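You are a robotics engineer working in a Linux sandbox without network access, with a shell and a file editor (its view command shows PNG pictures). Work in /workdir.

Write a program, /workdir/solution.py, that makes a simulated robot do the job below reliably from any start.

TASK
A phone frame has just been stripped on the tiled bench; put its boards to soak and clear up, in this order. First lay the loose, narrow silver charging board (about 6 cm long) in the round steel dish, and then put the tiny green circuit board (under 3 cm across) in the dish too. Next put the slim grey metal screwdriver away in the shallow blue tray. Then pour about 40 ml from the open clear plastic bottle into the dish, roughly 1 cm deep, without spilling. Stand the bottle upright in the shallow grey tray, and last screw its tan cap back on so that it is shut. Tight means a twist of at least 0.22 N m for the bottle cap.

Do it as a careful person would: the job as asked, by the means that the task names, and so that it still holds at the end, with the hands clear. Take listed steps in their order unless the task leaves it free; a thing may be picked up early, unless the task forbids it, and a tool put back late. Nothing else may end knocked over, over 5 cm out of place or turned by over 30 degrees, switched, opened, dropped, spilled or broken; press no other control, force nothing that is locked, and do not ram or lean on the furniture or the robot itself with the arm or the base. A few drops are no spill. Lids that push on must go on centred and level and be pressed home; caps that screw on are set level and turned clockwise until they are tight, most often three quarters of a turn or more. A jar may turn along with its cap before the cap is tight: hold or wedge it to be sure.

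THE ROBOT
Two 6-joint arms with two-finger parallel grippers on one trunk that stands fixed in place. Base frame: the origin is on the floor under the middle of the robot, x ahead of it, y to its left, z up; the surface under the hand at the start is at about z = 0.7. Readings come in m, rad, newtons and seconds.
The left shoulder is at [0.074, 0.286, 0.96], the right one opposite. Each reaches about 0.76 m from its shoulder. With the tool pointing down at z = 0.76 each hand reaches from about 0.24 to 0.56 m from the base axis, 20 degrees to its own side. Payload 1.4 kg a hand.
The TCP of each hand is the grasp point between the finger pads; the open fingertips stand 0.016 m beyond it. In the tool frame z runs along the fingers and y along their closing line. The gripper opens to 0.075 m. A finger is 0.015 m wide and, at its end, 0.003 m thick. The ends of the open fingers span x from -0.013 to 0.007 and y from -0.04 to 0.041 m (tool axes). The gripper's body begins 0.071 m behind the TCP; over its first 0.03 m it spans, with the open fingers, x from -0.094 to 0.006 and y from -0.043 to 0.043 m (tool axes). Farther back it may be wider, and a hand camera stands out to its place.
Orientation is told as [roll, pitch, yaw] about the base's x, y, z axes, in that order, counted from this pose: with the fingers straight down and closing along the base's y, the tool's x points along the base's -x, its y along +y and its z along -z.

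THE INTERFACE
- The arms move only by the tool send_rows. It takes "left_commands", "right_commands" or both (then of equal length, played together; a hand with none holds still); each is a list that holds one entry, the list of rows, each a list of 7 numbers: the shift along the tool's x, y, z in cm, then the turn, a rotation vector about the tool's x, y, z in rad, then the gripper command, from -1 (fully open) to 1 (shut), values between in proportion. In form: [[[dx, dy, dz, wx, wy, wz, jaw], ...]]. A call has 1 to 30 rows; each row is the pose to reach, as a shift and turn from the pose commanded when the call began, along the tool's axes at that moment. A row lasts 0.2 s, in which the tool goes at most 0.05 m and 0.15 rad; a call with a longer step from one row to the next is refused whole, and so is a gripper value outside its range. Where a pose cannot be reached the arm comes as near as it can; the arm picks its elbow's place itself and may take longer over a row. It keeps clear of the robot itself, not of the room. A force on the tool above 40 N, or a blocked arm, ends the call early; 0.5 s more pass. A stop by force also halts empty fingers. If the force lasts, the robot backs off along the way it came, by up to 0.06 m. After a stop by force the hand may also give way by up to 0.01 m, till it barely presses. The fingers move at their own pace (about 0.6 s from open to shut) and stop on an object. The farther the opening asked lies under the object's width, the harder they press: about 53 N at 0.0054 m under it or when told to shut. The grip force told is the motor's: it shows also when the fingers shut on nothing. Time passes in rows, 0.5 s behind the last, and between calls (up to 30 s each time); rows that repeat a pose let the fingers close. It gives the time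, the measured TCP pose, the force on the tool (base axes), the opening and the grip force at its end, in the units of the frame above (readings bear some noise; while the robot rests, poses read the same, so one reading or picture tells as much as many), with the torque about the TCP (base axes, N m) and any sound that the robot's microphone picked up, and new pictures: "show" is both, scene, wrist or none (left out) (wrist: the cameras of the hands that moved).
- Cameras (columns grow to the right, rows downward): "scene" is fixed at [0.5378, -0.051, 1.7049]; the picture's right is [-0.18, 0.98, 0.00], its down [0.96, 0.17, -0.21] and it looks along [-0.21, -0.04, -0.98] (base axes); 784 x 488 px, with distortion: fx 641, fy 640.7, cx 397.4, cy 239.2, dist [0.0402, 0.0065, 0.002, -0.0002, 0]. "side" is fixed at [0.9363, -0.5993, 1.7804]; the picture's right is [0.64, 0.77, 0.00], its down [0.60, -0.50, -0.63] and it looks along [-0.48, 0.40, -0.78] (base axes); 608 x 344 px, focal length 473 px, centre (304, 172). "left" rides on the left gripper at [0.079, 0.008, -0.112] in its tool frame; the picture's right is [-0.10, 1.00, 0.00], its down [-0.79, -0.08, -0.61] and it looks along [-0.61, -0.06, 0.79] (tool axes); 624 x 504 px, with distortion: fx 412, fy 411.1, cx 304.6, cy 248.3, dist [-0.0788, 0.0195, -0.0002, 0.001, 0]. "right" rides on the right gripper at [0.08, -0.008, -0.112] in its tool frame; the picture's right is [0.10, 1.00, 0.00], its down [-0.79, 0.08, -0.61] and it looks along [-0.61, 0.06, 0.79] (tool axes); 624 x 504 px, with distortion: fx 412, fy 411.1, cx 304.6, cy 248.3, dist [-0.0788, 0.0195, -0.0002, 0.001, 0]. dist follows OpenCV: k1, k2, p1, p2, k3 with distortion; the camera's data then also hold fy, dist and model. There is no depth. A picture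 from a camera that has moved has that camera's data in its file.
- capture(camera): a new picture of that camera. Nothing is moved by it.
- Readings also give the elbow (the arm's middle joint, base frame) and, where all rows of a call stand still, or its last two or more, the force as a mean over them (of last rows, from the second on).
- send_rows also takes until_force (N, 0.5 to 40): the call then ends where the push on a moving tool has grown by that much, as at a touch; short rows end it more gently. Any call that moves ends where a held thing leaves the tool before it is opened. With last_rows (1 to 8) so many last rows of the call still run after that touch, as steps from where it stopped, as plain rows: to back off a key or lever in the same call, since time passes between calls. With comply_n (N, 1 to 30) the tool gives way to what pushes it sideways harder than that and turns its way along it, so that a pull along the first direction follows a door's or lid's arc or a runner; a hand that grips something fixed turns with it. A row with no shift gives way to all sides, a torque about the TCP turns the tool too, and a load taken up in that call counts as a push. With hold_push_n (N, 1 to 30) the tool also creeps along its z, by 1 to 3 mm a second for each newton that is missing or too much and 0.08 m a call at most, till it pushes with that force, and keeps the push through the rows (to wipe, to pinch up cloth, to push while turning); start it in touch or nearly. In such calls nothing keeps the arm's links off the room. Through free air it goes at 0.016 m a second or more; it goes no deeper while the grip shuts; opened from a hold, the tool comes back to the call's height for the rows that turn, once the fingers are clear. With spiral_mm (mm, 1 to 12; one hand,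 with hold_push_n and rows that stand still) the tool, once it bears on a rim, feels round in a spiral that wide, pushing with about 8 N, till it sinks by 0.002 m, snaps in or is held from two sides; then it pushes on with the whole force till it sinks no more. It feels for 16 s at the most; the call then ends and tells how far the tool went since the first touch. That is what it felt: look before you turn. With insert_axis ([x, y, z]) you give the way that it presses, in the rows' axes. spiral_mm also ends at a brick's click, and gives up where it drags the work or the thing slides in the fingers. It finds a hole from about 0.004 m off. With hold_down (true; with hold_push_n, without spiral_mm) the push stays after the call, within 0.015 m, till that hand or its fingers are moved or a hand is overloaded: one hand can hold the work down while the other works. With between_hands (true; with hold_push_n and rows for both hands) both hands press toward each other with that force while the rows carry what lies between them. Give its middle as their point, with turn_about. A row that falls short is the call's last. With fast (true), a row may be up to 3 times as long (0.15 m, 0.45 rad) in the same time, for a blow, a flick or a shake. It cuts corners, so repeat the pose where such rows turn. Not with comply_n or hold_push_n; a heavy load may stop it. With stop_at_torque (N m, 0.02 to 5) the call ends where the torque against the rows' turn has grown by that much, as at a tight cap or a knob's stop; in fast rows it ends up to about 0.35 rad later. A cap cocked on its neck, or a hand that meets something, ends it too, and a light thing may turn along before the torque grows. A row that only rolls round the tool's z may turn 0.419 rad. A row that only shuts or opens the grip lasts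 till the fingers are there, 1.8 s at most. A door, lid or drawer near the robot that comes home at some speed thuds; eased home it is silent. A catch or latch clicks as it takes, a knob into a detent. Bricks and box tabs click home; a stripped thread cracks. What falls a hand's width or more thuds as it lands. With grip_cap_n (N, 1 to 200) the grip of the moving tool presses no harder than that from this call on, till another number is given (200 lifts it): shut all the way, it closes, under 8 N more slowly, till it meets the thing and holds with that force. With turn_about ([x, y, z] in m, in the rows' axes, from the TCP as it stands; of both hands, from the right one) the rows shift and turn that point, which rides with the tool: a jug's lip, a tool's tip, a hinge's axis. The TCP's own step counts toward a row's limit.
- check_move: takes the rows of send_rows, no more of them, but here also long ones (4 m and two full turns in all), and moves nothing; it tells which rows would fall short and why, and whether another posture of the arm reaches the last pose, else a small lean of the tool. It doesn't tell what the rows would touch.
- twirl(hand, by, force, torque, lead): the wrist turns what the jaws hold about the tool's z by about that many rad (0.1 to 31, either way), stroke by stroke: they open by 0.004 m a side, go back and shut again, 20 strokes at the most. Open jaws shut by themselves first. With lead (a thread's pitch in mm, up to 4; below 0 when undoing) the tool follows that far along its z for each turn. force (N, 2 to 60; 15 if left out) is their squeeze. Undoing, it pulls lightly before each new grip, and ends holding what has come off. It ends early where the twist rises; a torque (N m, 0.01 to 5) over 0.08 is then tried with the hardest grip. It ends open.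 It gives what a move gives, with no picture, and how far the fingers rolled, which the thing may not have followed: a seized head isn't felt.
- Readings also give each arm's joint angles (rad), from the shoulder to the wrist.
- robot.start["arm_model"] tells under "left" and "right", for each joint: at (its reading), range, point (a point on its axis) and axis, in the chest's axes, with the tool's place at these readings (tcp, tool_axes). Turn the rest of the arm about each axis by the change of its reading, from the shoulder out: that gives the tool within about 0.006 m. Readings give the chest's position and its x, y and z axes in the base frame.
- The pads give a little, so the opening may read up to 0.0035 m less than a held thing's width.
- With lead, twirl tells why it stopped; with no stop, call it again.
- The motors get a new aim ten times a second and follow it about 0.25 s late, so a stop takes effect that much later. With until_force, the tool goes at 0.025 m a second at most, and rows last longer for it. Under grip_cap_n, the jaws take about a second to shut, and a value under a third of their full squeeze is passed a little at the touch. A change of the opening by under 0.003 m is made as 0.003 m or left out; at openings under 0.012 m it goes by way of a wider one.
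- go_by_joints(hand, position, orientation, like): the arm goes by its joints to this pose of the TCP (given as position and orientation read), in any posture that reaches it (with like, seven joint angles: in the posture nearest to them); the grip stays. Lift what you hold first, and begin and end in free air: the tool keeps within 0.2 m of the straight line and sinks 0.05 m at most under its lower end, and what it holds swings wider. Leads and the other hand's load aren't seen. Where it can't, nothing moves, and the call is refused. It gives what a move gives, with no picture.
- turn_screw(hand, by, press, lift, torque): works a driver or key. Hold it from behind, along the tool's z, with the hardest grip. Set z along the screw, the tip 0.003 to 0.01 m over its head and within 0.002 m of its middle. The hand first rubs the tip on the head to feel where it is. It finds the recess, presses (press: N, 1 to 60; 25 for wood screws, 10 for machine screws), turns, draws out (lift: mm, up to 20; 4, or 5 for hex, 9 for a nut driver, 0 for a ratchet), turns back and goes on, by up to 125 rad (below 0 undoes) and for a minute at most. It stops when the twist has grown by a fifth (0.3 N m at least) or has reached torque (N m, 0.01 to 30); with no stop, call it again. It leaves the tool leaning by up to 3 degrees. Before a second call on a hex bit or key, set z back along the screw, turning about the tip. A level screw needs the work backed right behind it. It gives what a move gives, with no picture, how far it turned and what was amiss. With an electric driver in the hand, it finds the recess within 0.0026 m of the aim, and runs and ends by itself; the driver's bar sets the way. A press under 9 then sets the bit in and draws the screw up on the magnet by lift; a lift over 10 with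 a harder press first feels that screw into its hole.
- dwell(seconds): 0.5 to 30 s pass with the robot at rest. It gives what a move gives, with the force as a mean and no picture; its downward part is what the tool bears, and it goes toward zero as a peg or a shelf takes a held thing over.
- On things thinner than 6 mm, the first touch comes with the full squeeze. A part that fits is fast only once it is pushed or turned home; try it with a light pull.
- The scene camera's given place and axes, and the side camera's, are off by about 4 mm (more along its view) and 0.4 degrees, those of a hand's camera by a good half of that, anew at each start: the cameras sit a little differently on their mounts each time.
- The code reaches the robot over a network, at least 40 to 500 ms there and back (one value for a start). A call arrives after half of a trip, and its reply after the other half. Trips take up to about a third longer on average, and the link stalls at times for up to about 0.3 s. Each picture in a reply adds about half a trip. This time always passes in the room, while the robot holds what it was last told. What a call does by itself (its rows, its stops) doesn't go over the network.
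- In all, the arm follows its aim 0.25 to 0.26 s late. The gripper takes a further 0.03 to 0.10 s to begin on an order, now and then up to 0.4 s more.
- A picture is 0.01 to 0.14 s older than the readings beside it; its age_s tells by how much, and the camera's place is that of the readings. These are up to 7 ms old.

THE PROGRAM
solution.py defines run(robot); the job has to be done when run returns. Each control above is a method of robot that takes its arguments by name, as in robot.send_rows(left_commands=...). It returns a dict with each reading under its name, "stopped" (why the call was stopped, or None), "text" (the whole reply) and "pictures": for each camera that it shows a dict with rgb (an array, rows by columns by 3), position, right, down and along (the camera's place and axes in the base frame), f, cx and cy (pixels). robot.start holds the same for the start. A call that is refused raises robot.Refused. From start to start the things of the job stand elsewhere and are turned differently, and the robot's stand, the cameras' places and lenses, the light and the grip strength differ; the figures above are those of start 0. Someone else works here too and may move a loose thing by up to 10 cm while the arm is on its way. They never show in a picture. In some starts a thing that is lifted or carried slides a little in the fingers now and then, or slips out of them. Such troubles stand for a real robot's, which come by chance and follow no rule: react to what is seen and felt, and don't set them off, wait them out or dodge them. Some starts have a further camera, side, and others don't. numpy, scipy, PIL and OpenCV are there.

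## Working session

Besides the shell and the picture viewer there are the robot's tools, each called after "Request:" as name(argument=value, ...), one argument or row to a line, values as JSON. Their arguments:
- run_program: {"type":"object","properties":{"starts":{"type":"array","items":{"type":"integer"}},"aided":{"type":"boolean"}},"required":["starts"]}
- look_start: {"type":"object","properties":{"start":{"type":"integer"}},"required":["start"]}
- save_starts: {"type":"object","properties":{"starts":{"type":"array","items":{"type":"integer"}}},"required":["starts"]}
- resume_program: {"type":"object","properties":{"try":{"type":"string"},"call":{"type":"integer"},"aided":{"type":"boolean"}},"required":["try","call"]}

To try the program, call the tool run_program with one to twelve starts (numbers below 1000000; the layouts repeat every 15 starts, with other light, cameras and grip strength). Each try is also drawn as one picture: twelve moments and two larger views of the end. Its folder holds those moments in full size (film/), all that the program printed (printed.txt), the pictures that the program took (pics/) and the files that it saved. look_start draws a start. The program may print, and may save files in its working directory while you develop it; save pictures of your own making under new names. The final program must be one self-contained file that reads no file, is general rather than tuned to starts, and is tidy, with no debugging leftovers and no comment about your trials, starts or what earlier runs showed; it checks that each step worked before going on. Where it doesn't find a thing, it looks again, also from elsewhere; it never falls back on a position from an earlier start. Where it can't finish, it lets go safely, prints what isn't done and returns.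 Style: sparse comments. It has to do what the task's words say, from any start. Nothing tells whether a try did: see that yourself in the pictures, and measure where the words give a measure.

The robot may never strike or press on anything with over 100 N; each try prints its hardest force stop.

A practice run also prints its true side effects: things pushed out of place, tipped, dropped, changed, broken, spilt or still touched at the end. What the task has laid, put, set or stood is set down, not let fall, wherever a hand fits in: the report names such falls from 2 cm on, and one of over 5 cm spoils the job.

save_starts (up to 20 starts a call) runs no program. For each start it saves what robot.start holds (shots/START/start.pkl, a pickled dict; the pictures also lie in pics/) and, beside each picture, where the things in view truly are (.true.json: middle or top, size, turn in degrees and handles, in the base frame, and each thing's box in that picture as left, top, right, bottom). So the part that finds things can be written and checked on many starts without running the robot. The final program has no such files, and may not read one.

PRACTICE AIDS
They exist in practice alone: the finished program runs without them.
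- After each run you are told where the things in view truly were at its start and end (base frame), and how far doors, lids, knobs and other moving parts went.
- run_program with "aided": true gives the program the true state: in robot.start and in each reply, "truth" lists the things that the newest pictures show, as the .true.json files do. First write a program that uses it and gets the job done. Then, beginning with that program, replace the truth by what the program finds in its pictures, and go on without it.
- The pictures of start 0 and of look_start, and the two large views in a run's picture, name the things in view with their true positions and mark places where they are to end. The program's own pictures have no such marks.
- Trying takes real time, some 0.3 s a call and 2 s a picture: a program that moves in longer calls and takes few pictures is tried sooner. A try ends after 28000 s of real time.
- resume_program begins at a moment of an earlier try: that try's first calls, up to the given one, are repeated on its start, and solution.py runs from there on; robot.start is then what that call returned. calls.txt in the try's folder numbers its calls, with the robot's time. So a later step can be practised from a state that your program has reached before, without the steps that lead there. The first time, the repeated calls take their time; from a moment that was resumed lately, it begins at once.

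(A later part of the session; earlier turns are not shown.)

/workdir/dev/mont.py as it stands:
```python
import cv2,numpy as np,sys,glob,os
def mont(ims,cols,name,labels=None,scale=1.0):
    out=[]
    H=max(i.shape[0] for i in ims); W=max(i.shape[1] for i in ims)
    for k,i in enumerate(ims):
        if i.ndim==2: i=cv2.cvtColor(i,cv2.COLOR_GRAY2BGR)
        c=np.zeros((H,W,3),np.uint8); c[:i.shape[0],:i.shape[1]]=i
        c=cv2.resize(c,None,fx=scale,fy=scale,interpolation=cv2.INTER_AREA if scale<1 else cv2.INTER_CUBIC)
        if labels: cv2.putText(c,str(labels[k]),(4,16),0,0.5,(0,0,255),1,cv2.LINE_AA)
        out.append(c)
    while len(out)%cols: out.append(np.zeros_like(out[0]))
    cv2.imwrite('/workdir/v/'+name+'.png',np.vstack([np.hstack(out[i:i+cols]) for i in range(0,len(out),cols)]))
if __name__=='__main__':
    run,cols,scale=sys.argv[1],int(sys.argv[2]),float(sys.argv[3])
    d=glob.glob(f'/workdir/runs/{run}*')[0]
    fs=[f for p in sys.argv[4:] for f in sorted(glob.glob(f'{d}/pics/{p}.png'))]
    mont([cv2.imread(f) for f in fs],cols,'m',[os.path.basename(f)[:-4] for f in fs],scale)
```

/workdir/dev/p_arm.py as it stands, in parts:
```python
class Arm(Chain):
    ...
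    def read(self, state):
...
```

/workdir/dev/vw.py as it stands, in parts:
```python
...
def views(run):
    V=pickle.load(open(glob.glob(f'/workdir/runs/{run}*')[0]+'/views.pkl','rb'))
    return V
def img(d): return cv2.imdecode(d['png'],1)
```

```bash
cd /workdir/dev; cat p_plan.py p_eyes.py
```

```text
@functools.cache
def hand_balls(width):
    """Balls (x, y, z, radius) that cover the hand, in the tool's frame."""
    balls = [(0.079, 0, -0.112, 0.027), (0.035, 0, -0.125, 0.025)] + [(-0.044, 0, z, 0.04) for z in (-0.13, -0.18, -0.23)]
    balls += [(x, y, -0.083, 0.017) for x in np.linspace(-0.083, -0.005, 4) for y in np.linspace(-0.045, 0.045, 4)]
    for z, r in ((0.0145, 0.0015), (0.005, 0.002), (-0.005, 0.003), (-0.016, 0.004), (-0.03, 0.007), (-0.048, 0.01)):
        spine = np.linspace(0.76 * z - 0.016 + r, 0.0065 - r, 3)
        balls += [(x, side * (width / 2 + r), z, r) for x in spine for side in (-1, 1)]
    return np.array(balls)


def balls_of(arm):
    return np.vstack([hand_balls(round(arm.width, 3)), *([arm.hold.balls] if arm.hold else [])])


class Hold:
    """A thing in the hand, with its frame given in the tool's."""

    def __init__(self, thing, p, R):
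        self.name, shape = thing.name, thing.shape
        self.foot, self.axes = (thing.foot - p) @ R, R.T @ turn_about(UP, thing.pose[2])
        rings = np.vstack([shape.points[::4] + UP * z for z in np.linspace(0, shape.top, int(shape.top / 0.025) + 1)])
        self.balls = np.c_[self.foot + rings @ self.axes.T, np.zeros(len(rings))]

    def tool(self, foot, axes):
        R = axes @ self.axes.T
        return foot - R @ self.foot, R


# Centre, half size and corner radius of the robot's crossbar and shoulders, and of what bounds its work space.
BODY = [((0, 0, 0.833), (0.166, 0.6, 0.027), 0), *[((0.06, y, 0.9), (0.065, 0.065, 0.135), 0.065) for y in (-0.3, 0.3)]]
BOUNDS = [((1.15, 0, 1.23), (0.5, 1, 0.3), 0), ((0.5, 1.03, 1), (1, 0.5, 1), 0)]
HOVER = UP * 0.05
GAZE = np.array([-0.37, 0, 0.93])


class Room:
    """Where the things are, and how the arms get round them."""

    def __init__(self, robot):
        self.robot, self.arms = robot, [Arm(robot, hand) for hand in HANDS]
        self.things, self.parked, self.claims, self.berth = {}, set(), {}, 0.04
        self.random = np.random.default_rng(0)

    def other(self, arm):
        return self.arms[arm is self.arms[0]]

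    def distance_to(self, arm, points):
        """How far the points are from the arm, its hand and its load, wherever it is or is about to be."""
        q, balls = np.vstack([arm.q, *self.claims.get(arm, [])]), balls_of(arm)
        p, R, _, P = arm.forward(q + arm.error(q))
        links = np.linspace(P[:, 1:4], P[:, 2:5], 8, axis=1).reshape(len(q), -1, 3)
        centres = np.hstack([p[:, None] + balls[:, :3] @ flip(R), links]).reshape(-1, 3) + arm.shift
        gaps, nearest = KDTree(centres).query(points)
        return gaps - np.tile(np.r_[balls[:, 3], [0.04] * links.shape[1]], len(q))[nearest]

    def clearance(self, arm, q, balls, skip=(), sink=0.0):
        """The least gap between the balls and anything; fingers and load may come nearer to the bench by sink."""
        centres, as_read = (p[..., None, :] + balls[:, :3] @ flip(R) for p, R in (arm.pose(q), arm.forward(q)[:2]))
        gaps = [centres[..., 2] - BENCH + sink * (balls[:, 3] < 0.012)]
        gaps += [prism(points - centre, *size) for points, boxes in ((as_read, BODY), (centres, BOUNDS)) for centre, *size in boxes]
        gaps += [thing.distance(centres) for name, thing in self.things.items() if name not in skip]
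        if self.other(arm) not in self.parked:
            gaps.append(self.distance_to(self.other(arm), centres) - 0.015)
        return (np.min(gaps, 0) - balls[:, 3]).min(-1)

    def strain(self, arm, p, R, balls, skip=(), shifts=(0 * HOVER, HOVER / 2, HOVER)):
        """A cost for each pose and its shifts that grows without bound near a joint's limit or an obstacle."""
        joints, margins = zip(*[arm.reach(p + shift, R) for shift in shifts])
        margin, gap = np.min(margins, 0) - 0.02, np.zeros(len(p))
        if margin.max() > 0:
            gap[margin > 0] = np.min([self.clearance(arm, q[margin > 0], balls, skip, 0.03) for q in joints], 0)
        return np.where(gap > 0, 0.04 / (abs(margin) + 0.01) + 0.004 / (abs(gap) + 0.0005), np.inf)

    def route(self, arm, goal, skip=()):
        """Two waypoints that lead clear of everything; a load stays low and near upright."""
        balls, best = balls_of(arm), np.linspace(arm.q, goal, 4)
        for spread in (0, 0.15, 0.4, 0.25, 0.1, *[0.8, 0.4, 0.2, 0.1, 0.05] * 3):
            noise = self.random.normal(size=(50 if spread else 1, 4, 6)) * np.array([[0], [1], [1], [0]])
            ways = best + noise * np.linspace(0, spread, len(noise))[:, None, None]
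            q = np.linspace(ways[:, :-1], ways[:, 1:], 12, axis=2).reshape(len(ways), -1, 6)
            p, R = arm.pose(q)
            gap = self.clearance(arm, q, balls, skip)
            wanted = np.min([gap[:, [end]] + 0.3 * norm(p - p[:, [end]], axis=2) for end in (0, -1)], 0).clip(max=self.berth)
            lack = np.maximum(wanted - gap, 0).max(1) + np.maximum(min(0.04, arm.slack(best).min()) - arm.slack(ways).min(1), 0)
            cost = 200 * lack + norm(np.diff(ways, axis=1), axis=2).sum(1)
            if arm.hold:
                upright = (R @ arm.hold.axes)[..., 2, 2]
                cost += 10 * p[..., 2].mean(1) + 20 * np.maximum(upright[:, [0, -1]].min(1) - 0.1 - upright.min(1), 0)
            best, lack = ways[cost.argmin()], lack[cost.argmin()]
            if lack < 0.001 and spread < 0.2:
                break
        if lack > self.berth / 2:
            raise Trouble(f"there is no clear way for the {arm.hand} arm")
        return best[1:]

    def go(self, arm, p, R, skip=()):
        if not self.claims:
            self.park([self.other(arm)])
        self.parked.discard(arm)
        arm.glide(self.route(arm, arm.solve(p, R), skip), 0.6 if arm.hold else 1)

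    def park(self, arms):
        self.claims = {}
        for arm in arms:
            if arm not in self.parked:
                p = arm.base + [0.19, 0.1 * np.sign(arm.base[1]), 1]
                arm.glide(self.route(arm, arm.solve(p, tool_axes(0.0))), 0.6 if arm.hold else 1)
                self.parked.add(arm)

    def lookouts(self, arm, points, nearest=0.2):
        """Random clear poses of the hand, and which of the points its camera sees from each."""
        aims, spread = self.random.choice(points, 1500), self.random.uniform
        yaw, (roll, side, lean) = bearing(aims - arm.base), rad(spread([-90, -20, -25], [90, 20, 55], (len(aims), 3))).T
        R = turn(heading(yaw) * side[:, None]) @ turn(heading(yaw - np.pi / 2) * lean[:, None]) @ tool_axes(yaw + roll)
        p = aims - R @ arm.eye - R @ GAZE * spread(nearest, 0.38, (len(aims), 1))
        q, margin = arm.reach(p, R)
        good = (margin > 0.12) & (self.clearance(arm, q, hand_balls(FULL_OPENING)) > self.berth + 0.01)
        p, R = p[good], R[good]
        x, y, z = np.moveaxis((points - (p + R @ arm.eye)[:, None]) @ R @ arm.lens, 2, 0)
        return p, R, (abs(x) < 0.65 * z) & (y > -0.52 * z) & (y < 0.12 * z) & (z < 0.45)


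LANDMARKS = ("blue tray", "grey tray", "phone", "dish")
AREA = np.array([[0.17, -0.48], [0.78, 0.5]])


def refine(view, thing, reaches):
    """Slide the thing till its outline lies on the view's edges."""
    spread, view.spread = view.spread, view.spread * 1e-3
    noise, given, arm = view.noise.copy(), view.given, view.arm
    view.given, view.arm, view.noise[:] = (view.t, view.R), None, 0
    for reach in reaches:
        match_things(view, [thing], reach)
        adjust([view], [thing], scale=reach / 5)
    view.spread, view.given, view.arm, view.noise[:] = spread, given, arm, noise
    return thing


class Eyes(Room):
    """Finds the things, and learns from them how the arms truly stand."""

    def __init__(self, robot):
        super().__init__(robot)
        self.scene = self.latest = self.before = None
        self.lifted, self.finished, self.mistakes = set(), set(), []

    def shoot(self, arm):
        return HandView(self.robot.capture(camera=arm.hand)["pictures"][arm.hand], arm)

    def overhead(self):
        view = View(self.robot.capture(camera="scene")["pictures"]["scene"])
        view.noise[:] = self.scene.noise if self.scene else 0
        view.place()
        return view

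    def detect(self, view, name, near=None, span=0.03):
        """The thing at its best fit in the view, near a place or anywhere; None if nothing fits."""
        low, high = AREA if near is None else near[:2] + np.array([[-span], [span]])
        larger = [self.things[other] for other in itertools.takewhile(name.__ne__, SHAPES) if other in self.things]
        scores, poses = view.scores(name, low, high, view.without(larger))
        for other, place in self.mistakes:
            scores[(other == name) & (view.arm is None) & (norm(poses[:, :2] - place, axis=1) < 0.02)] = -9
        return Thing(name, poses[scores.argmax()]) if scores.max() > -0.3 else None

    def survey(self):
        """Clear the overhead camera's sight and bring all things' places up to date."""
        self.park(self.arms)
        view = self.latest = self.overhead()
        for name in SHAPES:
            if name in self.finished or any(arm.hold and arm.hold.name == name for arm in self.arms):
                continue
            old = self.things.pop(name, None)
            new = old and self.detect(view, name, old.foot, 0.012) or self.detect(view, name)
            if new and name in LANDMARKS:
                refine(view, new, (4, 3, 2))
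            if new:
                self.things[name] = old if old and norm(new.foot - old.foot) < 0.004 else new
        self.scene = self.scene or view

    def find(self, name):
        if name not in self.things:
            raise Trouble(f"the {name} is not to be seen")

    def need(self, *names):
        self.survey()
        for name in names:
            self.find(name)

    def calibrate(self):
        """Picture the large things from very different postures and fit each arm's faults to them."""
        marks = [self.things[name] for name in LANDMARKS if name in self.things]
        if len(marks) < 2:
            raise Trouble("too few things are in sight to check the arms against")
        points, views = np.vstack([mark.carry(mark.shape.points) for mark in marks]), [self.scene]
        match_things(self.scene, marks, 2.5)
        for arm in self.arms:
            self.berth, own = 0.04, []
            self.park([self.other(arm)])
            for count in range(12):
                p, R, seen = self.lookouts(arm, points, 0.3 if len(own) < 3 else 0.18)
                q = arm.reach(p, R)[0]
                novelty = np.min([norm((q - view.q) * [1.5, 1.5, 1.5, 1, 1, 0.6], axis=1) for view in own] or [1], 0)
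                k = (novelty * np.minimum(seen.sum(1), 110 if own else 400)).argmax()
                self.go(arm, p[k], R[k])
                view = self.shoot(arm)
                if len(own) in (0, 4):
                    fit_mount(arm, [view, *own])
                if self.register(view, marks, rad(3 if own else 8)):
                    own.append(view)
                    for slack in (10, 0.1):
                        view.spread = view.spread * slack
                        adjust(views + own, marks, self.arms, scale=1 if slack > 1 else 0.5)
                self.berth = 0.04 if len(own) < 3 else 0.02
                if len(own) == 8:
                    break
            if len(own) < 5:
                raise Trouble(f"the {arm.hand} hand's camera does not agree with the overhead one")
            views += own
            for _ in range(2):
                for view in views:
                    match_things(view, marks, 2.5)
                adjust(views, marks, self.arms)
        self.berth = 0.015

    @staticmethod
    def register(view, marks, span):
        aim_roughly(view, marks, span)
        spread, view.spread = view.spread, np.repeat([0.015, 0.06], 3)
        for reach in (12, 8, 5, 3):
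            match_things(view, marks, reach)
            adjust([view], [], scale=reach / 5)
        view.spread, (count, share) = spread, agreement(view)
        return count > 40 and share > 0.5

    def look(self, arm, name):
        """Find a thing again from close by, as the hand sees it."""
        view, old = self.shoot(arm), self.things.pop(name)
        new = self.detect(view, name, old.foot) or self.detect(view, name, old.foot, 0.13)
        if not new:
            self.mistakes.append((name, old.pose[:2]))
            raise Trouble(f"the {name} is not where it was seen")
        self.things[name] = refine(view, new, (6, 4, 2.5))
        return self.things[name]
```

```bash
cd /workdir/dev; cat p_job.py p_pour.py
```

```text
# Spots to pinch a thing at are x, y, heading in degrees, width and cost. The chip is too thin for a leaning hand.
Grip = collections.namedtuple("Grip", "opening force leans spots")
LEANS = range(-32, 44, 4)
GRIPS = {"charger": Grip(0.034, 25, LEANS, [(0, 0, 0, 0.016, 0)]),
         "chip": Grip(0.043, 200, [0], [(0.012, 0, -10, 0.0235, 0.3), (0.012, 0, -3, 0.0235, 0), (0.012, 0, 4, 0.0235, 0.1)]),
         "screwdriver": Grip(0.028, 25, LEANS, [(-0.002, 0, 0, 0.008, 0)]),
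         "cap": Grip(0.054, 25, [0], [(0, 0, angle, 0.032, 0) for angle in range(0, 180, 20)])}
FLOORS = {"dish": 0.004, "blue tray": 0.002, "grey tray": 0.002}
CARRY = UP * 0.04


class Tidier(Eyes):
    """Carries small things to where they belong."""

    def places(self, name, home):
        """Foot, yaw, tilt and cost of each way to lay the thing in its home."""
        box = self.things[home]
        if home == "bottle":
            yaw = rad(np.arange(0, 360, 20))
            return box.foot + UP * (box.shape.top + 0.003), yaw, 0 * yaw, 0 * yaw
        spots = [np.linspace(-0.03, 0.03, 3) * (home != "dish")] * 2
        x, y, yaw, tilt = grid(*map(np.unique, spots), rad(np.arange(0, 360, 10)), rad(range(-30, 31, 10) if name == "chip" else [0]))
        lift = FLOORS[home] + 0.0015 + (name == "chip") * (0.005 + 0.014 * abs(tilt))
        return box.carry(np.c_[x, y, lift]), yaw, tilt, 10 * np.hypot(x, y) + 2 * tilt ** 2

    def waysides(self, home):
        """Free spots among the things, from which the arm nearer to the home could take over."""
        things, goal = list(self.things.values()), self.things[home].foot
        feet = self.random.dirichlet([0.3] * len(things), 400) @ [thing.foot for thing in things] * [1, 1, 0] + UP * BENCH
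        feet = feet[np.all([thing.distance(feet) > 0.04 for thing in things], 0) & (norm(feet - goal, axis=1) < 0.25)][:40]
        spot, yaw = grid(range(len(feet)), rad(np.arange(0, 360, 20)))
        way = feet[spot] - min((arm.base + UP * BENCH for arm in self.arms), key=lambda base: norm(base - goal))
        return feet[spot] + UP * 0.0015, yaw, 0 * yaw, 20 * abs(norm(way, axis=1) - 0.36) + abs(np.sin(yaw - bearing(way)))

    def choose_place(self, arm, hold, width, feet, yaw, tilt, cost):
        p, R = hold.tool(feet, turn_about(UP, yaw) @ turn_about(hold.axes[1], tilt))
        balls = np.vstack([hand_balls(round(width + 0.009, 3)), hold.balls])
        cost = cost + self.strain(arm, p, R, balls, [hold.name], [0, CARRY / 2, CARRY])
        cost = cost + 0.1 * norm(arm.reach(p, R)[0] - arm.q, axis=1)
        return cost.min(), p[cost.argmin()], R[cost.argmin()]

    def choose_grip(self, thing, places):
        """The cost, arm, tool pose and width of the easiest pinch from which one of the places is in reach."""
        grip = GRIPS[thing.name]
        kind, half_turn, lean = grid(range(len(grip.spots)), [0, np.pi], rad(grip.leans))
        x, y, angle, width, extra = np.array(grip.spots)[kind].T
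        R = tool_axes(thing.pose[2] + rad(angle) + half_turn, lean)
        p, best = thing.carry(np.c_[x, y, 0 * x]) - fingertips(R, lean), (np.inf,)
        for arm in self.arms:
            cost = self.strain(arm, p, R, hand_balls(grip.opening), [thing.name]) + 4 * lean ** 2 + extra
            cost += 0.3 * norm(arm.reach(p + HOVER, R)[0] - arm.q, axis=1)
            for k in np.argsort(cost):
                if cost[k] < best[0]:
                    total = cost[k] + self.choose_place(arm, Hold(thing, p[k], R[k]), width[k], *places)[0]
                    best = (total, arm, p[k], R[k], width[k]) if total < best[0] else best
        return best

    def best_grip(self, thing, home):
        best = self.choose_grip(thing, self.places(thing.name, home))
        if len(best) == 1:
            cost, *rest = self.choose_grip(thing, self.waysides(home))
            return cost + 5, *rest
        return best

    def drag(self, name, home):
        """Slide a thing that no hand can pinch to a better spot, under the closed fingertips."""
        thing, ways = self.things[name], []
        others = [other for other in self.things.values() if other is not thing]
        for shift in heading(rad(np.arange(0, 360, 30))) * 0.05:
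            swept = np.linspace(0, shift, 6)[:, None] + thing.carry(thing.shape.points)
            gaps = np.min([other.distance(swept) for other in others], (0, 2))
            if gaps.min() >= min(gaps[0], 0.005):
                cost = self.best_grip(Thing(name, thing.pose + shift, thing.floor), home)[0]
                ways.append((min(cost, 20) + 20 * norm(thing.foot + shift - self.things[home].foot) - 20 * gaps[-1], shift))
        shift = min(ways, key=lambda way: way[0], default=(0, UP * 0))[1]
        yaw, lean = grid(rad(np.arange(0, 360, 15)), rad(LEANS))
        R = tool_axes(yaw, lean)
        p = thing.foot + UP * thing.shape.top - fingertips(R, lean)
        costs = [self.strain(arm, p, R, hand_balls(0), [name], [0, HOVER, shift, shift + HOVER]) + lean ** 2 for arm in self.arms]
        side, k = divmod(cheapest(np.ravel(costs), f"no hand can get at the {name}"), len(p))
        arm, p, R = self.arms[side], p[k], R[k]
        arm.jaw = -0.2
        self.go(arm, p + HOVER, R)
        p = p - thing.foot + self.look(arm, name).foot
        arm.grip(0, grip_cap_n=15)
        arm.land(p, R, 3)
        arm.line(p + shift - UP * 0.002, R, step=0.004, push=3)
        arm.line(p + shift + HOVER, R, step=0.006)

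    def pick(self, name, home):
        """The arm that has picked the thing up; None if it had to be dragged first."""
        grip = GRIPS[name]
        for looks in range(5):
            _, *best = self.best_grip(self.things[name], home)
            if not best:
                return self.drag(name, home)
            arm, p, R, width = best
            if looks and arm.is_near(p + HOVER, R):
                break
            arm.jaw = 1 - 2 * grip.opening / FULL_OPENING
            self.go(arm, p + HOVER, R)
            self.look(arm, name)
        else:
            raise Trouble(f"the {name} does not hold still")
        arm.land(p, R, 6)
        arm.grip(0, rows=4, grip_cap_n=grip.force)
        if not -0.006 < arm.width - width < 0.003:
            raise Trouble(f"the {name} is not between the fingers")
        arm.hold = Hold(self.things.pop(name), p, R)
        self.lifted.add(name)
        arm.line(p + CARRY, R, step=0.006)
        return arm

    def put(self, arm, home):
        name = arm.hold.name
        for looks in range(5):
            cost, p, R = self.choose_place(arm, arm.hold, arm.width, *self.places(name, home))
            direct = np.isfinite(cost)
            if not direct:
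                cost, p, R = self.choose_place(arm, arm.hold, arm.width, *self.waysides(home))
            cheapest(cost, f"there is no place in reach for the {name}")
            if looks and arm.is_near(p + CARRY, R):
                break
            self.go(arm, p + CARRY, R)
            if not direct:
                break
            self.look(arm, home)
        else:
            raise Trouble(f"the {home} does not hold still")
        arm.settle(p + UP * 0.032, R, 0.0015, 3)
        arm.line(p, R, step=0.005)
        arm.grip(max(arm.width + 0.012, 0.019))
        arm.hold = None
        arm.line(p + HOVER, R, step=0.008)

    def recover(self):
        """After a mishap: let empty fingers open, and rise clear."""
        for arm in self.arms:
            if arm not in self.parked:
                if not arm.holds:
                    arm.hold = None
                    arm.grip(min(arm.width + 0.012, FULL_OPENING))
                for shift in (CARRY, [0.02, 0, 0], CARRY):
                    p, R = arm.pose()
                    with contextlib.suppress(Trouble):
                        if p[2] < BENCH + 0.045:
                            arm.line(p + shift, R, step=0.01)

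    def persist(self, step, *arguments, tries=6):
        """Repeat a step till it reports success."""
        for _ in range(tries):
            try:
                if step(*arguments):
                    return
            except Trouble as trouble:
                print(f"Trying again: {trouble}.")
                self.recover()
        raise Trouble("it would not work after several tries")

    def stow(self, name, home):
        """One try at getting the thing into its home; tells whether it is seen to lie there."""
        holder = next((arm for arm in self.arms if arm.hold), None)
        if not holder:
            self.need(home)
            if name not in self.lifted:
                self.before = self.interior(home)
            elif changed_area(self.before, self.interior(home)) > 0.25 * cv2.contourArea(np.float32(SHAPES[name].outline)):
                self.finished.add(name)
                self.things.pop(name, None)
                return True
            self.find(name)
            holder = self.pick(name, home)
        if holder:
            self.put(holder, home)

    def interior(self, home):
        """The floor of a dish or tray in the last overhead picture, in cells of a millimetre."""
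        box = self.things[home]
        half = box.shape.outline.max(0) - 0.01
        x, y = np.meshgrid(*(np.arange(-size, size, 0.001) for size in half))
        cells = self.latest.sample(self.latest.project(box.carry(np.dstack([x, y, 0 * x + 0.005]))))
        return cells * (bool(box.shape.period) | (np.hypot(x, y) < half[0]))[..., None]


def changed_area(before, after):
    change = cv2.GaussianBlur(norm(after - before - np.median(after - before, (0, 1)), axis=2), (0, 0), 1.5)
    return (change > 0.12).sum() * 1e-6


def fingertips(R, lean):
    """The way from the TCP to where the leaning fingertips touch the bench."""
    return R[..., 0] * np.clip(0.02 * lean, -0.004, 0.004)[:, None] + R[..., 2] * 0.016


LIP = np.array([0.012, 0, 0.156])
TILTS, LIP_HEIGHTS = rad([60, 75, 85, 95, 105, 118]), [0.135, 0.095, 0.074, 0.066, 0.064, 0.064]
BACK_OFF = 0.09


class Pourer(Tidier):
    """Pours with one hand while the other hand's camera watches the level."""

    def tilted(self, hold, tilt, toward, spin):
        """The tool's pose that keeps the bottle's lip over the dish."""
        frame = turn_about(UP, toward) @ turn_about([0, 1.0, 0], tilt)
        lip = self.things["dish"].foot + UP * np.interp(tilt, TILTS, LIP_HEIGHTS) - heading(toward) * 0.008
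        return hold.tool(lip - frame @ LIP, frame @ turn_about(UP, spin))

    def choose_pour(self, arm, hold):
        toward, spin = grid(rad(np.arange(0, 360, 10)), rad(np.arange(-100, 101, 10)))
        balls = np.vstack([hand_balls(0.07), hold.balls])
        cost = 0.4 * abs(spin) + np.mean([self.strain(arm, *self.tilted(hold, tilt, toward, spin), balls, ["bottle"], [0])
                                          for tilt in TILTS], 0)
        return cost.min(), toward[cost.argmin()], spin[cost.argmin()]

    def choose_stand(self, arm, hold):
        """Where in the grey tray the bottle can be stood, let go of, and capped from above."""
        x, y, yaw = grid(np.linspace(-0.04, 0.04, 5), [-0.01, 0, 0.01], rad(np.arange(0, 360, 10)))
        feet = self.things["grey tray"].carry(np.c_[x, y, 0 * x + FLOORS["grey tray"]])
        p, R = hold.tool(feet, turn_about(UP, yaw))
        cost = 5 * abs(x) + 20 * abs(y) + self.strain(arm, p, R, hand_balls(FULL_OPENING), ["bottle"], [0, HOVER, -R[:, :, 2] * BACK_OFF])
        cost += 2 * self.strain(arm, feet + UP * 0.16, tool_axes(bearing(feet - arm.base)), hand_balls(0.04), ["bottle"])
        return cost.min(), p[cost.argmin()], R[cost.argmin()]

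    def choose_clasp(self, bottle):
        """The arm and tool pose for taking the bottle by its sides."""
        least, best = np.inf, None
        for arm, lean, height in itertools.product(self.arms, rad([58, 65]), (0.075, 0.085)):
            yaw = bearing(bottle.foot - arm.base) + rad(np.arange(-60, 61, 5))
            p, R = np.tile(bottle.foot + UP * height, (len(yaw), 1)), tool_axes(yaw, lean)
            cost = self.strain(arm, p, R, hand_balls(FULL_OPENING), ["bottle"], [0, HOVER * 0.8, -R[:, :, 2] * BACK_OFF])
            k = (cost + 0.3 * norm(arm.reach(p, R)[0] - arm.q, axis=1) + 0.3 * abs(yaw - yaw.mean())).argmin()
            if cost[k] < least:
                hold = Hold(Thing("bottle", [*bottle.pose[:2], yaw[k]]), p[k], R[k])
                total = cost[k] + self.choose_pour(arm, hold)[0] + self.choose_stand(arm, hold)[0]
                least, best = (total, (arm, p[k], R[k], hold)) if total < least else (least, best)
        if not best:
            raise Trouble("no hand can get at the bottle")
        return best

    def look_at_bottle(self, arm):
        """Fit the bottle's outline from several first guesses across the line of sight."""
        view, old, fits = self.shoot(arm), self.things.pop("bottle"), []
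        for aside, ahead in itertools.product(np.arange(-0.03, 0.031, 0.006), (-0.015, 0.015)):
            guess = old.foot + turn_about(UP, bearing(old.foot - view.t)) @ [ahead, aside, 0]
            thing = refine(view, Thing("bottle", guess * [1, 1, 0], old.floor), (12, 8, 5, 3, 2.5))
            fits.append((agreement(view)[0], len(fits), thing))
        count, _, thing = max(fits)
        if count < 70:
            self.mistakes.append(("bottle", old.pose[:2]))
            raise Trouble("the bottle is not where it was seen")
        self.things["bottle"] = thing
        return thing

    def take_bottle(self):
        arm, p, R, hold = self.choose_clasp(self.things["bottle"])
        arm.jaw, back = -1.0, -R[:, 2] * BACK_OFF
        self.go(arm, p + back, R)
        for share in (1, 1, 0.7):
            arm.settle(p + back * share, R)
            p = self.look_at_bottle(arm).foot - R @ hold.foot
        arm.settle(p + back * 0.6, R, 0.0006)
        arm.line(p, R, step=0.005)
        arm.grip(0, rows=4, grip_cap_n=200)
        if not 0.06 < arm.width < 0.072:
            raise Trouble("the bottle is not between the fingers")
        arm.hold = Hold(Thing("bottle", [*self.things.pop("bottle").pose[:2], bearing(R[:, 2])]), *arm.pose())
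        arm.line(p + HOVER * 0.8, R, step=0.004)
        return arm

    def choose_watch(self, arm):
        """A pose from which the free hand sees the dish's far wall, low enough for the liquid to show."""
        dish = self.things["dish"]
        yaw, roll, slope, distance = grid(rad(np.arange(0, 360, 15)), rad(np.arange(-90, 91, 30)), rad([25, 28, 31]), [0.24, 0.28, 0.32, 0.37])
        sight = heading(yaw) * np.cos(slope)[:, None] - UP * np.sin(slope)[:, None]
        R = turn(sight * roll[:, None]) @ tool_axes(yaw, np.arccos(-GAZE[0]) - slope)
        eyes = dish.foot + UP * 0.02 - sight * distance[:, None]
        p = eyes - R @ arm.eye
        cost = self.strain(arm, p, R, hand_balls(FULL_OPENING), shifts=[0]) + 8 * distance + 0.1 * abs(roll) + 0.03 / (p[:, 0] - 0.12).clip(1e-3)
        rays = np.linspace(dish.foot + UP * 0.01 + heading(yaw + np.array([[-0.8], [0], [0.8]])) * 0.038, eyes, 30)
        gaps = [thing.distance(rays) for thing in self.things.values() if thing is not dish]
        gaps.append(self.distance_to(self.other(arm), rays) - 0.007)
        k = cheapest(np.where(np.min(gaps, (0, 1, 2)) > 0, cost, np.inf), "the free hand cannot watch the dish")
        return p[k], R[k]

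    def prepare_pour(self, arm):
        watcher = self.other(arm)
        for _ in range(3):
            dish, (cost, *way) = self.things["dish"], self.choose_pour(arm, arm.hold)
            cheapest(cost, "the dish is out of the bottle's reach")
            self.claims = {arm: [arm.solve(*self.tilted(arm.hold, tilt, *way)) for tilt in TILTS]}
            self.go(watcher, *self.choose_watch(watcher))
            if norm(self.look(watcher, "dish").foot - dish.foot) < 0.012:
                self.go(arm, *self.tilted(arm.hold, TILTS[0], *way))
                return way
        raise Trouble("the dish does not hold still")

    def tilt(self, arm, way, start, end, swing):
        tilts = np.linspace(start, end, int(abs(end - start) / swing) + 2)[1:]
        arm.follow([arm.solve(*self.tilted(arm.hold, tilt, *way)) for tilt in tilts])

    def stand(self, arm):
        cost, p, R = self.choose_stand(arm, arm.hold)
        cheapest(cost, "the grey tray is out of the bottle's reach")
        self.go(arm, p + HOVER, R)
        arm.line(p + UP * 0.015, R, step=0.008)
        arm.settle(p + UP * 0.015, R)
        arm.line(p, R, step=0.003, push=2)
        arm.grip(FULL_OPENING)
        (p, R), hold, arm.hold = arm.pose(), arm.hold, None
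        self.things["bottle"] = Thing("bottle", (p + R @ hold.foot) * [1, 1, 0], BENCH + FLOORS["grey tray"])
        arm.line(p - R[:, 2] * BACK_OFF, R, step=0.006)
```

```bash
cd /workdir/dev; cat xrun.py y2.py mk.sh vw.py lib.py
```

```text
import pickle, time, traceback
deg = np.degrees
np.set_printoptions(precision=4, suppress=True, linewidth=160)
NAMES = {'bottle': 'alcohol bottle', 'blue tray': 'blue board tray', 'grey tray': 'grey scrap tray', 'cap': 'bottle cap', 'charger': 'charging board', 'chip': 'small circuit board', 'screwdriver': 'grey precision screwdriver', 'dish': 'steel alcohol dish', 'phone': 'stripped phone frame', 'can': 'empty red can'}
class Logged:
    def __init__(s, robot):
        s._r = robot; s.start = robot.start; s.Refused = robot.Refused; s.n = 0; s.truth = {}; s.t = 0; s.log = []; s.views = []; s.note(robot.start)
    def note(s, o):
        s.t = o.get('t', s.t)
        for t in o.get('truth', []) or []: s.truth[t['name']] = dict(t, at=s.n)
    def __getattr__(s, name):
        def f(**k):
            o = getattr(s._r, name)(**k); s.n += 1; s.note(o); s.log.append((name, k, {a: b for a, b in o.items() if a != 'pictures'}))
            extra = [l for l in o['text'].split('\n') if not l.startswith(('t:', 'left_', 'right_', 'chest', 'left joints', 'right joints', 'taken', 'stops so far'))]
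            if o.get('stopped') or extra: say(s, name, o.get('stopped'), extra)
            if name == 'capture': s.last = o['pictures'][k['camera']]
            return o
        return f
    def true(s, n):
        t = s.truth.get(NAMES[n])
        return None if t is None else np.array([*t['centre'][:2], rad(t['yaw'] + 90 * (n == 'charger'))])
NOTES = open('notes.txt', 'w')
def say(r, *a): print('[%d %.0fs]' % (r.n, r.t), *a, file=NOTES, flush=True)
def miss(r, th):
    t = r.true(th.name)
    if t is None: return '%s %s' % (th.pose[:2].round(3), deg(th.pose[2]).round())
    per = th.shape.period
    return 'err %s %s' % (((th.pose[:2] - t[:2]) * 1e3).round(1), deg((th.pose[2] - t[2] + per / 2) % per - per / 2).round() if per else '')
def spy(J, r):
    def keep(view, tag):
        r.views.append(dict(n=r.n, tag=tag, label=r.__dict__.get('label'), time=r.t, view=view, png=cv2.imencode('.png', r.last['rgb'][..., ::-1])[1], pic={k: v for k, v in r.last.items() if k != 'rgb'}, truth={k: dict(v) for k, v in r.truth.items()}, things={k: (t.pose.copy(), t.floor) for k, t in J.things.items()}))
    def wrapm(name, after):
        if not hasattr(J, name): return
        f = getattr(J, name)
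        def g(*a, **k):
            o = f(*a, **k); after(o, *a, **k); return o
        setattr(J, name, g)
    wrapm('shoot', lambda v, arm: keep(v, arm.hand))
    wrapm('overhead', lambda v: keep(v, 'scene'))
    def surveyed(o):
        bad = [n + ' ' + (miss(r, J.things[n]) if n in J.things else 'MISSING') for n in SHAPES if n not in J.finished and (n not in J.things or r.true(n) is not None and norm(J.things[n].pose[:2] - r.true(n)[:2]) > .012)]
        if bad and r.n > 5: say(r, 'survey', bad)
    wrapm('survey', surveyed)
    wrapm('calibrate', lambda o: say(r, 'calib', *[deg(a.offset).round(1) for a in J.arms], miss(r, J.things['dish'])))
    wrapm('look', lambda th, arm, name, *a, **k: say(r, 'look', arm.hand, name, miss(r, th)))
    wrapm('look_at_bottle', lambda th, arm: say(r, 'bottle', miss(r, th)))
    wrapm('drag', lambda o, *a: say(r, 'dragged', a))
    wrapm('pick', lambda arm, *a: arm and say(r, 'picked', arm.hold.name, 'w', arm.width, 'lean', deg(np.arcsin(-arm.pose()[1][2, 0])).round()))
    return wrapm, keep
_ca = changed_area
def changed_area(a, b):
    o = _ca(a, b); print('   changed mm2', round(o * 1e6), file=NOTES); return o
def save(r):
    out = []
    for d in r.views:
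        v = d.pop('view'); v.place(); d.update(t=v.t, R=v.R, free=cv2.imencode('.png', v.free)[1], tcp=getattr(v, 'tcp', None), axes=getattr(v, 'axes', None), width=getattr(v, 'width', None)); out.append(d)
    pickle.dump(out, open('views.pkl', 'wb')); pickle.dump(r.log, open('calls.pkl', 'wb'))
def run(robot):
    r = Logged(robot)
    try: main(r)
    except Exception: traceback.print_exc(file=__import__('sys').stdout)
    finally: save(r)
def tt(r, *names): return [(n, r.truth[NAMES[n]]['centre'], r.truth[NAMES[n]].get('tilt'), r.truth[NAMES[n]]['yaw']) for n in names if NAMES[n] in r.truth and r.truth[NAMES[n]]['at'] == r.n]
def main(r):
    J = Pourer(r); wrapm, keep = spy(J, r)
    def shot(arm, label):
        r.label = label; v = J.shoot(arm); r.label = None; return v
    def put(ok, arm, home):
        shot(arm, 'put ' + home); say(r, 'put', ok, tt(r, 'charger', 'chip', 'screwdriver', home))
    wrapm('put', put)
    J.survey(); J.calibrate()
    for a in (('charger', 'dish'), ('chip', 'dish'), ('screwdriver', 'blue tray')): J.persist(J.stow, *a, tries=10)
    for _ in range(3):
        J.survey()
        try: A = J.take_bottle(); break
        except Trouble as e: print(e); J.recover()
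    W = J.other(A); shot(A, 'held'); say(r, 'took', A.width, tt(r, 'bottle'))
    way = J.prepare_pour(A); say(r, 'way', deg(way)); last = TILTS[0]
    for th in (75, 85, 90, 93, 95, 97, 99, 101, 103, 105, 107):
        J.tilt(A, way, last, rad(th), .03 if th < 91 else .01); last = rad(th); r.dwell(seconds=1.5); shot(W, 'watch %d' % th); shot(A, 'tilt %d' % th); say(r, th, tt(r, 'bottle'), deg(np.arccos((A.pose()[1] @ A.hold.axes)[2, 2])).round(1))
    J.tilt(A, way, last, rad(85), .04); r.dwell(seconds=2); shot(W, 'watch back'); shot(A, 'tilt back')
    J.tilt(A, way, rad(85), TILTS[0], .05); J.park([W]); J.stand(A); shot(A, 'stood'); say(r, 'stood', tt(r, 'bottle', 'grey tray'), J.things['bottle'].foot)
    J.finished.add('bottle'); J.survey()
    d = J.things['dish'].foot
    for el in (18, 30, 45, 60):
        yaw = bearing(d - A.base) + np.arange(-1, 1, .1); sl = rad(el); sight = heading(yaw) * np.cos(sl) - UP * np.sin(sl); R = tool_axes(yaw, np.arccos(-GAZE[0]) - sl); p = d + UP * .02 - sight * .22 - R @ A.eye
        c = J.strain(A, p, R, hand_balls(.075), shifts=[0])
        if np.isfinite(c.min()): J.go(A, p[c.argmin()], R[c.argmin()]); shot(A, 'after %d' % el)
    J.survey(); A = J.pick('cap', 'bottle'); b = J.things['bottle']
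    for h, dy in ((.03, 100), (.03, 10), (.03, -80), (.008, -80), (.008, 10), (.008, 100)):
        p, R = A.hold.tool(b.foot + UP * (.156 + h), np.eye(3)); R = tool_axes(bearing(b.foot - A.base) + rad(dy)); p = b.foot + UP * (.156 + h) - R @ A.hold.foot
        if dy == 100 and h == .03: J.go(A, p, R)
        else: A.line(p, R)
        A.settle(p, R); shot(A, 'neck %g %d' % (h, dy)); say(r, h, dy, tt(r, 'bottle', 'cap'), A.pose()[0] + A.pose()[1] @ A.hold.foot)
#!/bin/bash
cd /workdir/dev; cat "$@" > ../solution.py
import pickle,glob,cv2,numpy as np,sys
from mont import mont
def views(run):
    V=pickle.load(open(glob.glob(f'/workdir/runs/{run}*')[0]+'/views.pkl','rb'))
    return V
def img(d): return cv2.imdecode(d['png'],1)
import sys,os,pickle,time
_src=''.join(open('/workdir/dev/'+f).read() for f in os.environ.get('PARTS','p_kin.py p_arm.py p_view.py p_world.py p_plan.py p_eyes.py p_job.py p_pour.py p_cap.py').split() if os.path.exists('/workdir/dev/'+f))
exec(compile(_src,'all','exec'))
deg=np.degrees
np.set_printoptions(precision=4, suppress=True, linewidth=170)
from ds import data,RUNS
from mont import mont
from lay import layout
KEY={'blue tray':'blue','grey tray':'grey','screwdriver':'driver'}
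def truths(tr):
    out={}
    for n in SHAPES:
        k=KEY.get(n,n)
        if k in tr: out[n]=tr[k]+[0,0,np.pi/2*(n=='charger')]
    return out
class Fake:
    def __init__(s,st): s.start=st
def load(s): return pickle.load(open(f'/workdir/shots/{s}/start.pkl','rb'))
def handview(a,o):
    a.q,a.play,a.state=o['q'],o['play'],o['state']
    return HandView(o['pictures'][a.hand],a)
def cached(s):
    C=pickle.load(open('/workdir/dev/calib.pkl','rb'))[s]; st,caps,tr=data(s); T=truths(tr); T.update(C['things']); arms={h:Arm(Fake(st),h) for h in HANDS}; V={}
    for h,a in arms.items(): a.faults[:]=C['faults'][h]; a.eye=C['eye'][h]
    for k,o in caps:
        if k in HANDS: v=handview(arms[k],o); v.noise[:]=C['noise'][k,o['tag']]; key=k[0]+o['tag']
        else:
            v=View(o['pictures'][k]); key=k+'2'*(k in V)
            if k=='scene': v.noise[:]=C['scene']
        v.place(); v.rgb=o['pictures'][k]['rgb']; V[key]=v
    return T,arms,V
def patch(v,pose,z,half,step):
    a=np.arange(-half[0],half[0]+1e-9,step); b=np.arange(half[1],-half[1]-1e-9,-step); x,y=np.meshgrid(a,b)
    P=np.dstack([x,y,0*x])@turn_about(UP,pose[2]).T+[pose[0],pose[1],z]; u=v.project(P); return v.sample(u,v.rgb[...,::-1].copy()),v.shows(u)

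def room(s,cls=None):
    st=load(s); tr=layout(s%15)
    if s%15: tr['blue']=np.r_[tr['cap'][:2]+[.18,.2],-np.pi/2]
    tr['phone']=np.r_[tr['cap'][:2]+[.26,-.04],-np.pi/2]; tr['can']=np.r_[tr['cap'][:2]+[.226,.414],0]
    J=(cls or Tidier)(Fake(st)); J.things={n:Thing(n,p) for n,p in truths(tr).items()}; J.berth=.015
    for a in J.arms: a.q=a.solve(a.base+[.19,.1*np.sign(a.base[1]),1],tool_axes(0.)); a.aim=a.q.copy()
    return J
```

```bash
cd /workdir/dev; ./mk.sh p_kin.py p_arm.py p_view.py p_world.py p_plan.py p_eyes.py p_job.py p_pour.py xrun.py y2.py; python -c "import ast;ast.parse(open('../solution.py').read())"; cat x7.py | head -80; cat mont.py
```

```text
def main(r):
    L, A = arms(r); A.jaw = 1.
    p, R = A.pose(); about = np.array([.002, 0, 0]); c = p + R @ about; yaw = 90
    def spin(yaw, by, push, n, **k):
        z = A.pose()[0][2]; path = []
        for i in range(n):
            R = tool_axes(rad(yaw - by * (i + 1) / n)); path.append(A.solve(np.r_[c[:2], z] - R @ about, R))
        s = A.follow(path, push=push, **k); yaw -= by; rep(A, 'push %d yaw %d' % (push, yaw), c - R @ about, R); print('     lag', deg(A.aim - A.q).round(2), s and s[:80], A.state.get('right_mean force')); tr(r, 'right')
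        return yaw, s
    yaw, s = spin(yaw, 0, 22, 4)
    yaw, s = spin(yaw, 60, 22, 10)
    for push in (22, 22, 22, 24, 24, 26, 26, 28, 28):
        yaw, s = spin(yaw, 10, push, 6)
        if s: yaw, s = spin(yaw, 0, push, 4)
    for tq in (.1, .15, .2, .25):
        yaw, s = spin(yaw, -5, 25, 4)
        yaw, s = spin(yaw, 15, 25, 8, stop_at_torque=tq)
    p, R = A.pose(); A.follow([A.q] * 4, touch=True); A.grip(.055); rep(A, 'open', p, R); A.line(p + UP * .05, R); tr(r, 'right')
import cv2,numpy as np,sys,glob,os
def mont(ims,cols,name,labels=None,scale=1.0):
    out=[]
    H=max(i.shape[0] for i in ims); W=max(i.shape[1] for i in ims)
    for k,i in enumerate(ims):
        if i.ndim==2: i=cv2.cvtColor(i,cv2.COLOR_GRAY2BGR)
        c=np.zeros((H,W,3),np.uint8); c[:i.shape[0],:i.shape[1]]=i
        c=cv2.resize(c,None,fx=scale,fy=scale,interpolation=cv2.INTER_AREA if scale<1 else cv2.INTER_CUBIC)
        if labels: cv2.putText(c,str(labels[k]),(4,16),0,0.5,(0,0,255),1,cv2.LINE_AA)
        out.append(c)
    while len(out)%cols: out.append(np.zeros_like(out[0]))
    cv2.imwrite('/workdir/v/'+name+'.png',np.vstack([np.hstack(out[i:i+cols]) for i in range(0,len(out),cols)]))
if __name__=='__main__':
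    run,cols,scale=sys.argv[1],int(sys.argv[2]),float(sys.argv[3])
    d=glob.glob(f'/workdir/runs/{run}*')[0]
    fs=[f for p in sys.argv[4:] for f in sorted(glob.glob(f'{d}/pics/{p}.png'))]
    mont([cv2.imread(f) for f in fs],cols,'m',[os.path.basename(f)[:-4] for f in fs],scale)
```

Request:
run_program(
  starts=[2],
  aided=true,
)

```text
start 2: the program ran to its end; ended at 510 s after 251 calls; force stops 0; side effects: alcohol bottle/cap is still touched; picture: runs/031_start2/film.png
truly, at the start (base frame, m): charging board middle [0.277, 0.058, 0.702], turned -78.0 degrees; dish top [0.441, -0.006, 0.704], turned 129.0 degrees; small circuit board middle [0.31, 0.193, 0.701], turned 140.0 degrees; steel alcohol dish middle [0.441, -0.006, 0.716], turned 129.0 degrees; grey precision screwdriver middle [0.35, 0.237, 0.704], turned -20.0 degrees; board tray top [0.52, 0.19, 0.702], turned -90.0 degrees; alcohol bottle middle [0.586, -0.181, 0.778], turned 163.0 degrees; scrap tray top [0.407, -0.229, 0.702], turned -73.0 degrees; bottle cap middle [0.34, -0.01, 0.711], turned -90.0 degrees; grey scrap tray middle [0.407, -0.229, 0.712], turned -73.0 degrees; blue board tray middle [0.52, 0.19, 0.712], turned -90.0 degrees; foil tape strip middle [0.584, -0.012, 0.702], turned -90.0 degrees; empty red can middle [0.566, 0.404, 0.768], turned -132.0 degrees; foil tape tail middle [0.604, -0.012, 0.702], turned to -0.2 degrees (shut 0.0, open 100.0); stripped phone frame middle [0.6, -0.05, 0.703], turned -90.0 degrees; foil tape tail middle [0.62, -0.012, 0.702], turned to 0.2 degrees (shut 0.0, open 100.0)
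truly, at the end (base frame, m): charging board middle [0.437, -0.004, 0.706], turned -131.0 degrees; dish top [0.442, -0.005, 0.704], turned 129.0 degrees; small circuit board middle [0.443, 0.005, 0.708], turned 80.0 degrees; steel alcohol dish middle [0.442, -0.005, 0.716], turned 129.0 degrees; grey precision screwdriver middle [0.518, 0.186, 0.706], turned -70.0 degrees; board tray top [0.52, 0.19, 0.702], turned -90.0 degrees; alcohol bottle middle [0.401, -0.227, 0.78], turned -153.0 degrees; scrap tray top [0.407, -0.229, 0.702], turned -73.0 degrees; bottle cap middle [0.4, -0.23, 0.876], turned -104.0 degrees; grey scrap tray middle [0.407, -0.229, 0.712], turned -73.0 degrees; stripped phone frame middle [0.6, -0.05, 0.703], turned -90.0 degrees; foil tape strip middle [0.584, -0.012, 0.702], turned -90.0 degrees; near board catch middle [0.568, 0.012, 0.703], slid to -0.0 (shut 0.0, open 0.001); foil tape tail middle [0.604, -0.012, 0.702], turned to -0.2 degrees (shut 0.0, open 100.0); foil tape tail middle [0.62, -0.012, 0.702], turned to 0.2 degrees (shut 0.0, open 100.0); narrow charger lead tip middle [0.593, -0.493, 0.703], turned 179.0 degrees
truly, parts that move: foil tape tail turns from 0 (shut) to 100 (open) degrees: -0.2 at the start, -0.2 to -0.2 on the way, -0.2 at the end; foil tape tail turns from 0 (shut) to 100 (open) degrees: 0.2 at the start, 0.2 to 0.2 on the way, 0.2 at the end; foil tape tail turns from 0 (shut) to 100 (open) degrees: -0.2 at the start, -0.2 to -0.2 on the way, -0.2 at the end; near board catch slides from 0 (shut) to 1 (open) mm: -0 at the start, -0 to -0 on the way, -0 at the end; far board catch slides from 0 (shut) to 1 (open) mm: -0 at the start, -0 to -0 on the way, -0 at the end
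the bottle is not where it was seen
```

```bash
cd /workdir/runs/031_start2; cat notes.txt | cut -c1-250; cd ../../dev; python -c "
from vw import *
V=views('031'); W=[d for d in V if d['label'] and d['label'].startswith('watch')]
mont([img(d) for d in W],4,'m',[d['label'] for d in W],0.6)
W=[d for d in V if d['label'] and d['label'].startswith('tilt')]
mont([img(d) for d in W],4,'m2',[d['label'] for d in W],0.6)
"
```

```text
[37 110s] calib [ 0.1 -0.9 -0.2  5.9  0.9 -0.1] [-0.3 -0.2 -0.5 -0.4 -0.7  3.1] err [-6.1 -0.9] 
[41 123s] look right charger err [-5.3  2.7] 0.0
[47 136s] picked charger w 0.015 lean -4.0
[49 140s] look right dish err [-6.4  0.3] 
[56 151s] put None [('charger', [0.437, -0.003, 0.706], 0, -131.0), ('chip', [0.31, 0.193, 0.701], 0, 140.0), ('screwdriver', [0.35, 0.237, 0.704], 0, -20.0), ('dish', [0.442, -0.005, 0.716], 0, 129.0)]
[58 156s] survey ['charger MISSING']
   changed mm2 1206
[61 165s] look left chip err [-5.4 -2.9] 1.0
[67 177s] picked chip w 0.0217 lean 0.0
[69 182s] look left dish err [-7.2 -2.1] 
[76 193s] put None [('charger', [0.437, -0.003, 0.706], 0, -131.0), ('chip', [0.443, 0.005, 0.708], 12, 81.0), ('screwdriver', [0.35, 0.237, 0.704], 0, -20.0), ('dish', [0.442, -0.005, 0.716], 0, 129.0)]
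[78 199s] survey ['chip MISSING']
   changed mm2 941
[79 199s] survey ['screwdriver err [-13.5   4.5] 2.0']
[81 207s] look left screwdriver err [-8.4  1. ] 175.0
[86 220s] picked screwdriver w 0.0073 lean -0.0
[88 224s] look left blue tray err [-6.8 -0.6] -2.0
[95 234s] put None [('charger', [0.437, -0.003, 0.706], 0, -131.0), ('chip', [0.443, 0.005, 0.708], 12, 81.0), ('screwdriver', [0.518, 0.186, 0.706], 18, -70.0), ('blue tray', [0.52, 0.19, 0.712], 0, -90.0)]
   changed mm2 1924
[104 255s] bottle err [2.5 0.5] 
[110 264s] survey ['bottle err [-20.  -1.] ']
[114 273s] bottle err [-5.7 -2.6] 
[119 279s] bottle err [2.1 0.5] 
[122 282s] bottle err [-7.1 -2.8] 
[130 296s] took 0.0696 [('bottle', [0.581, -0.185, 0.808], 2, 163.0)]
[132 302s] look left dish err [-7.6 -0.7] 
[134 311s] way [300.   0.]
[138 316s] 75 [('bottle', [0.398, 0.066, 0.779], 74, 56.0)] 74.0
[142 322s] 85 [('bottle', [0.398, 0.066, 0.77], 83, 40.0)] 83.8
[146 327s] 90 [('bottle', [0.397, 0.067, 0.773], 88, 33.0)] 88.8
[150 332s] 93 [('bottle', [0.399, 0.068, 0.777], 92, 27.0)] 92.0
[154 338s] 95 [('bottle', [0.399, 0.067, 0.777], 93, 24.0)] 93.8
[158 343s] 97 [('bottle', [0.399, 0.067, 0.779], 95, 21.0)] 95.5
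[162 348s] 99 [('bottle', [0.399, 0.065, 0.781], 97, 18.0)] 97.7
[166 353s] 101 [('bottle', [0.4, 0.065, 0.783], 99, 14.0)] 99.7
[170 358s] 103 [('bottle', [0.4, 0.064, 0.787], 101, 12.0)] 101.5
[174 364s] 105 [('bottle', [0.4, 0.063, 0.788], 103, 9.0)] 103.7
[178 369s] 107 [('bottle', [0.401, 0.062, 0.792], 105, 5.0)] 106.0
[195 410s] stood [('bottle', [0.401, -0.227, 0.78], 0, -153.0), ('grey tray', [0.407, -0.229, 0.712], 0, -73.0)] [ 0.3976 -0.2303  0.702 ]
[209 442s] look right cap err [-5.4  3. ] 
[215 454s] picked cap w 0.0322 lean -0.0
[221 464s] 0.03 100 [('bottle', [0.401, -0.227, 0.78], 0, -153.0), ('cap', [0.401, -0.229, 0.898], 1, -104.0)] [ 0.3963 -0.2318  0.8853]
[227 474s] 0.03 10 [('bottle', [0.401, -0.227, 0.78], 0, -153.0), ('cap', [0.404, -0.229, 0.9], 1, 166.0)] [ 0.3986 -0.2314  0.8865]
[233 483s] 0.03 -80 [('bottle', [0.401, -0.227, 0.78], 0, -153.0), ('cap', [0.403, -0.23, 0.899], 1, 76.0)] [ 0.3973 -0.2309  0.8853]
[239 490s] 0.008 -80 [('bottle', [0.401, -0.227, 0.78], 0, -153.0), ('cap', [0.403, -0.23, 0.878], 1, 76.0)] [ 0.3972 -0.2312  0.865 ]
[245 500s] 0.008 10 [('bottle', [0.401, -0.227, 0.78], 0, -153.0), ('cap', [0.403, -0.229, 0.878], 1, 166.0)] [ 0.3981 -0.2314  0.8652]
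[251 510s] 0.008 100 [('bottle', [0.401, -0.227, 0.78], 0, -153.0), ('cap', [0.4, -0.23, 0.876], 1, -104.0)] [ 0.396  -0.232   0.8637]
```

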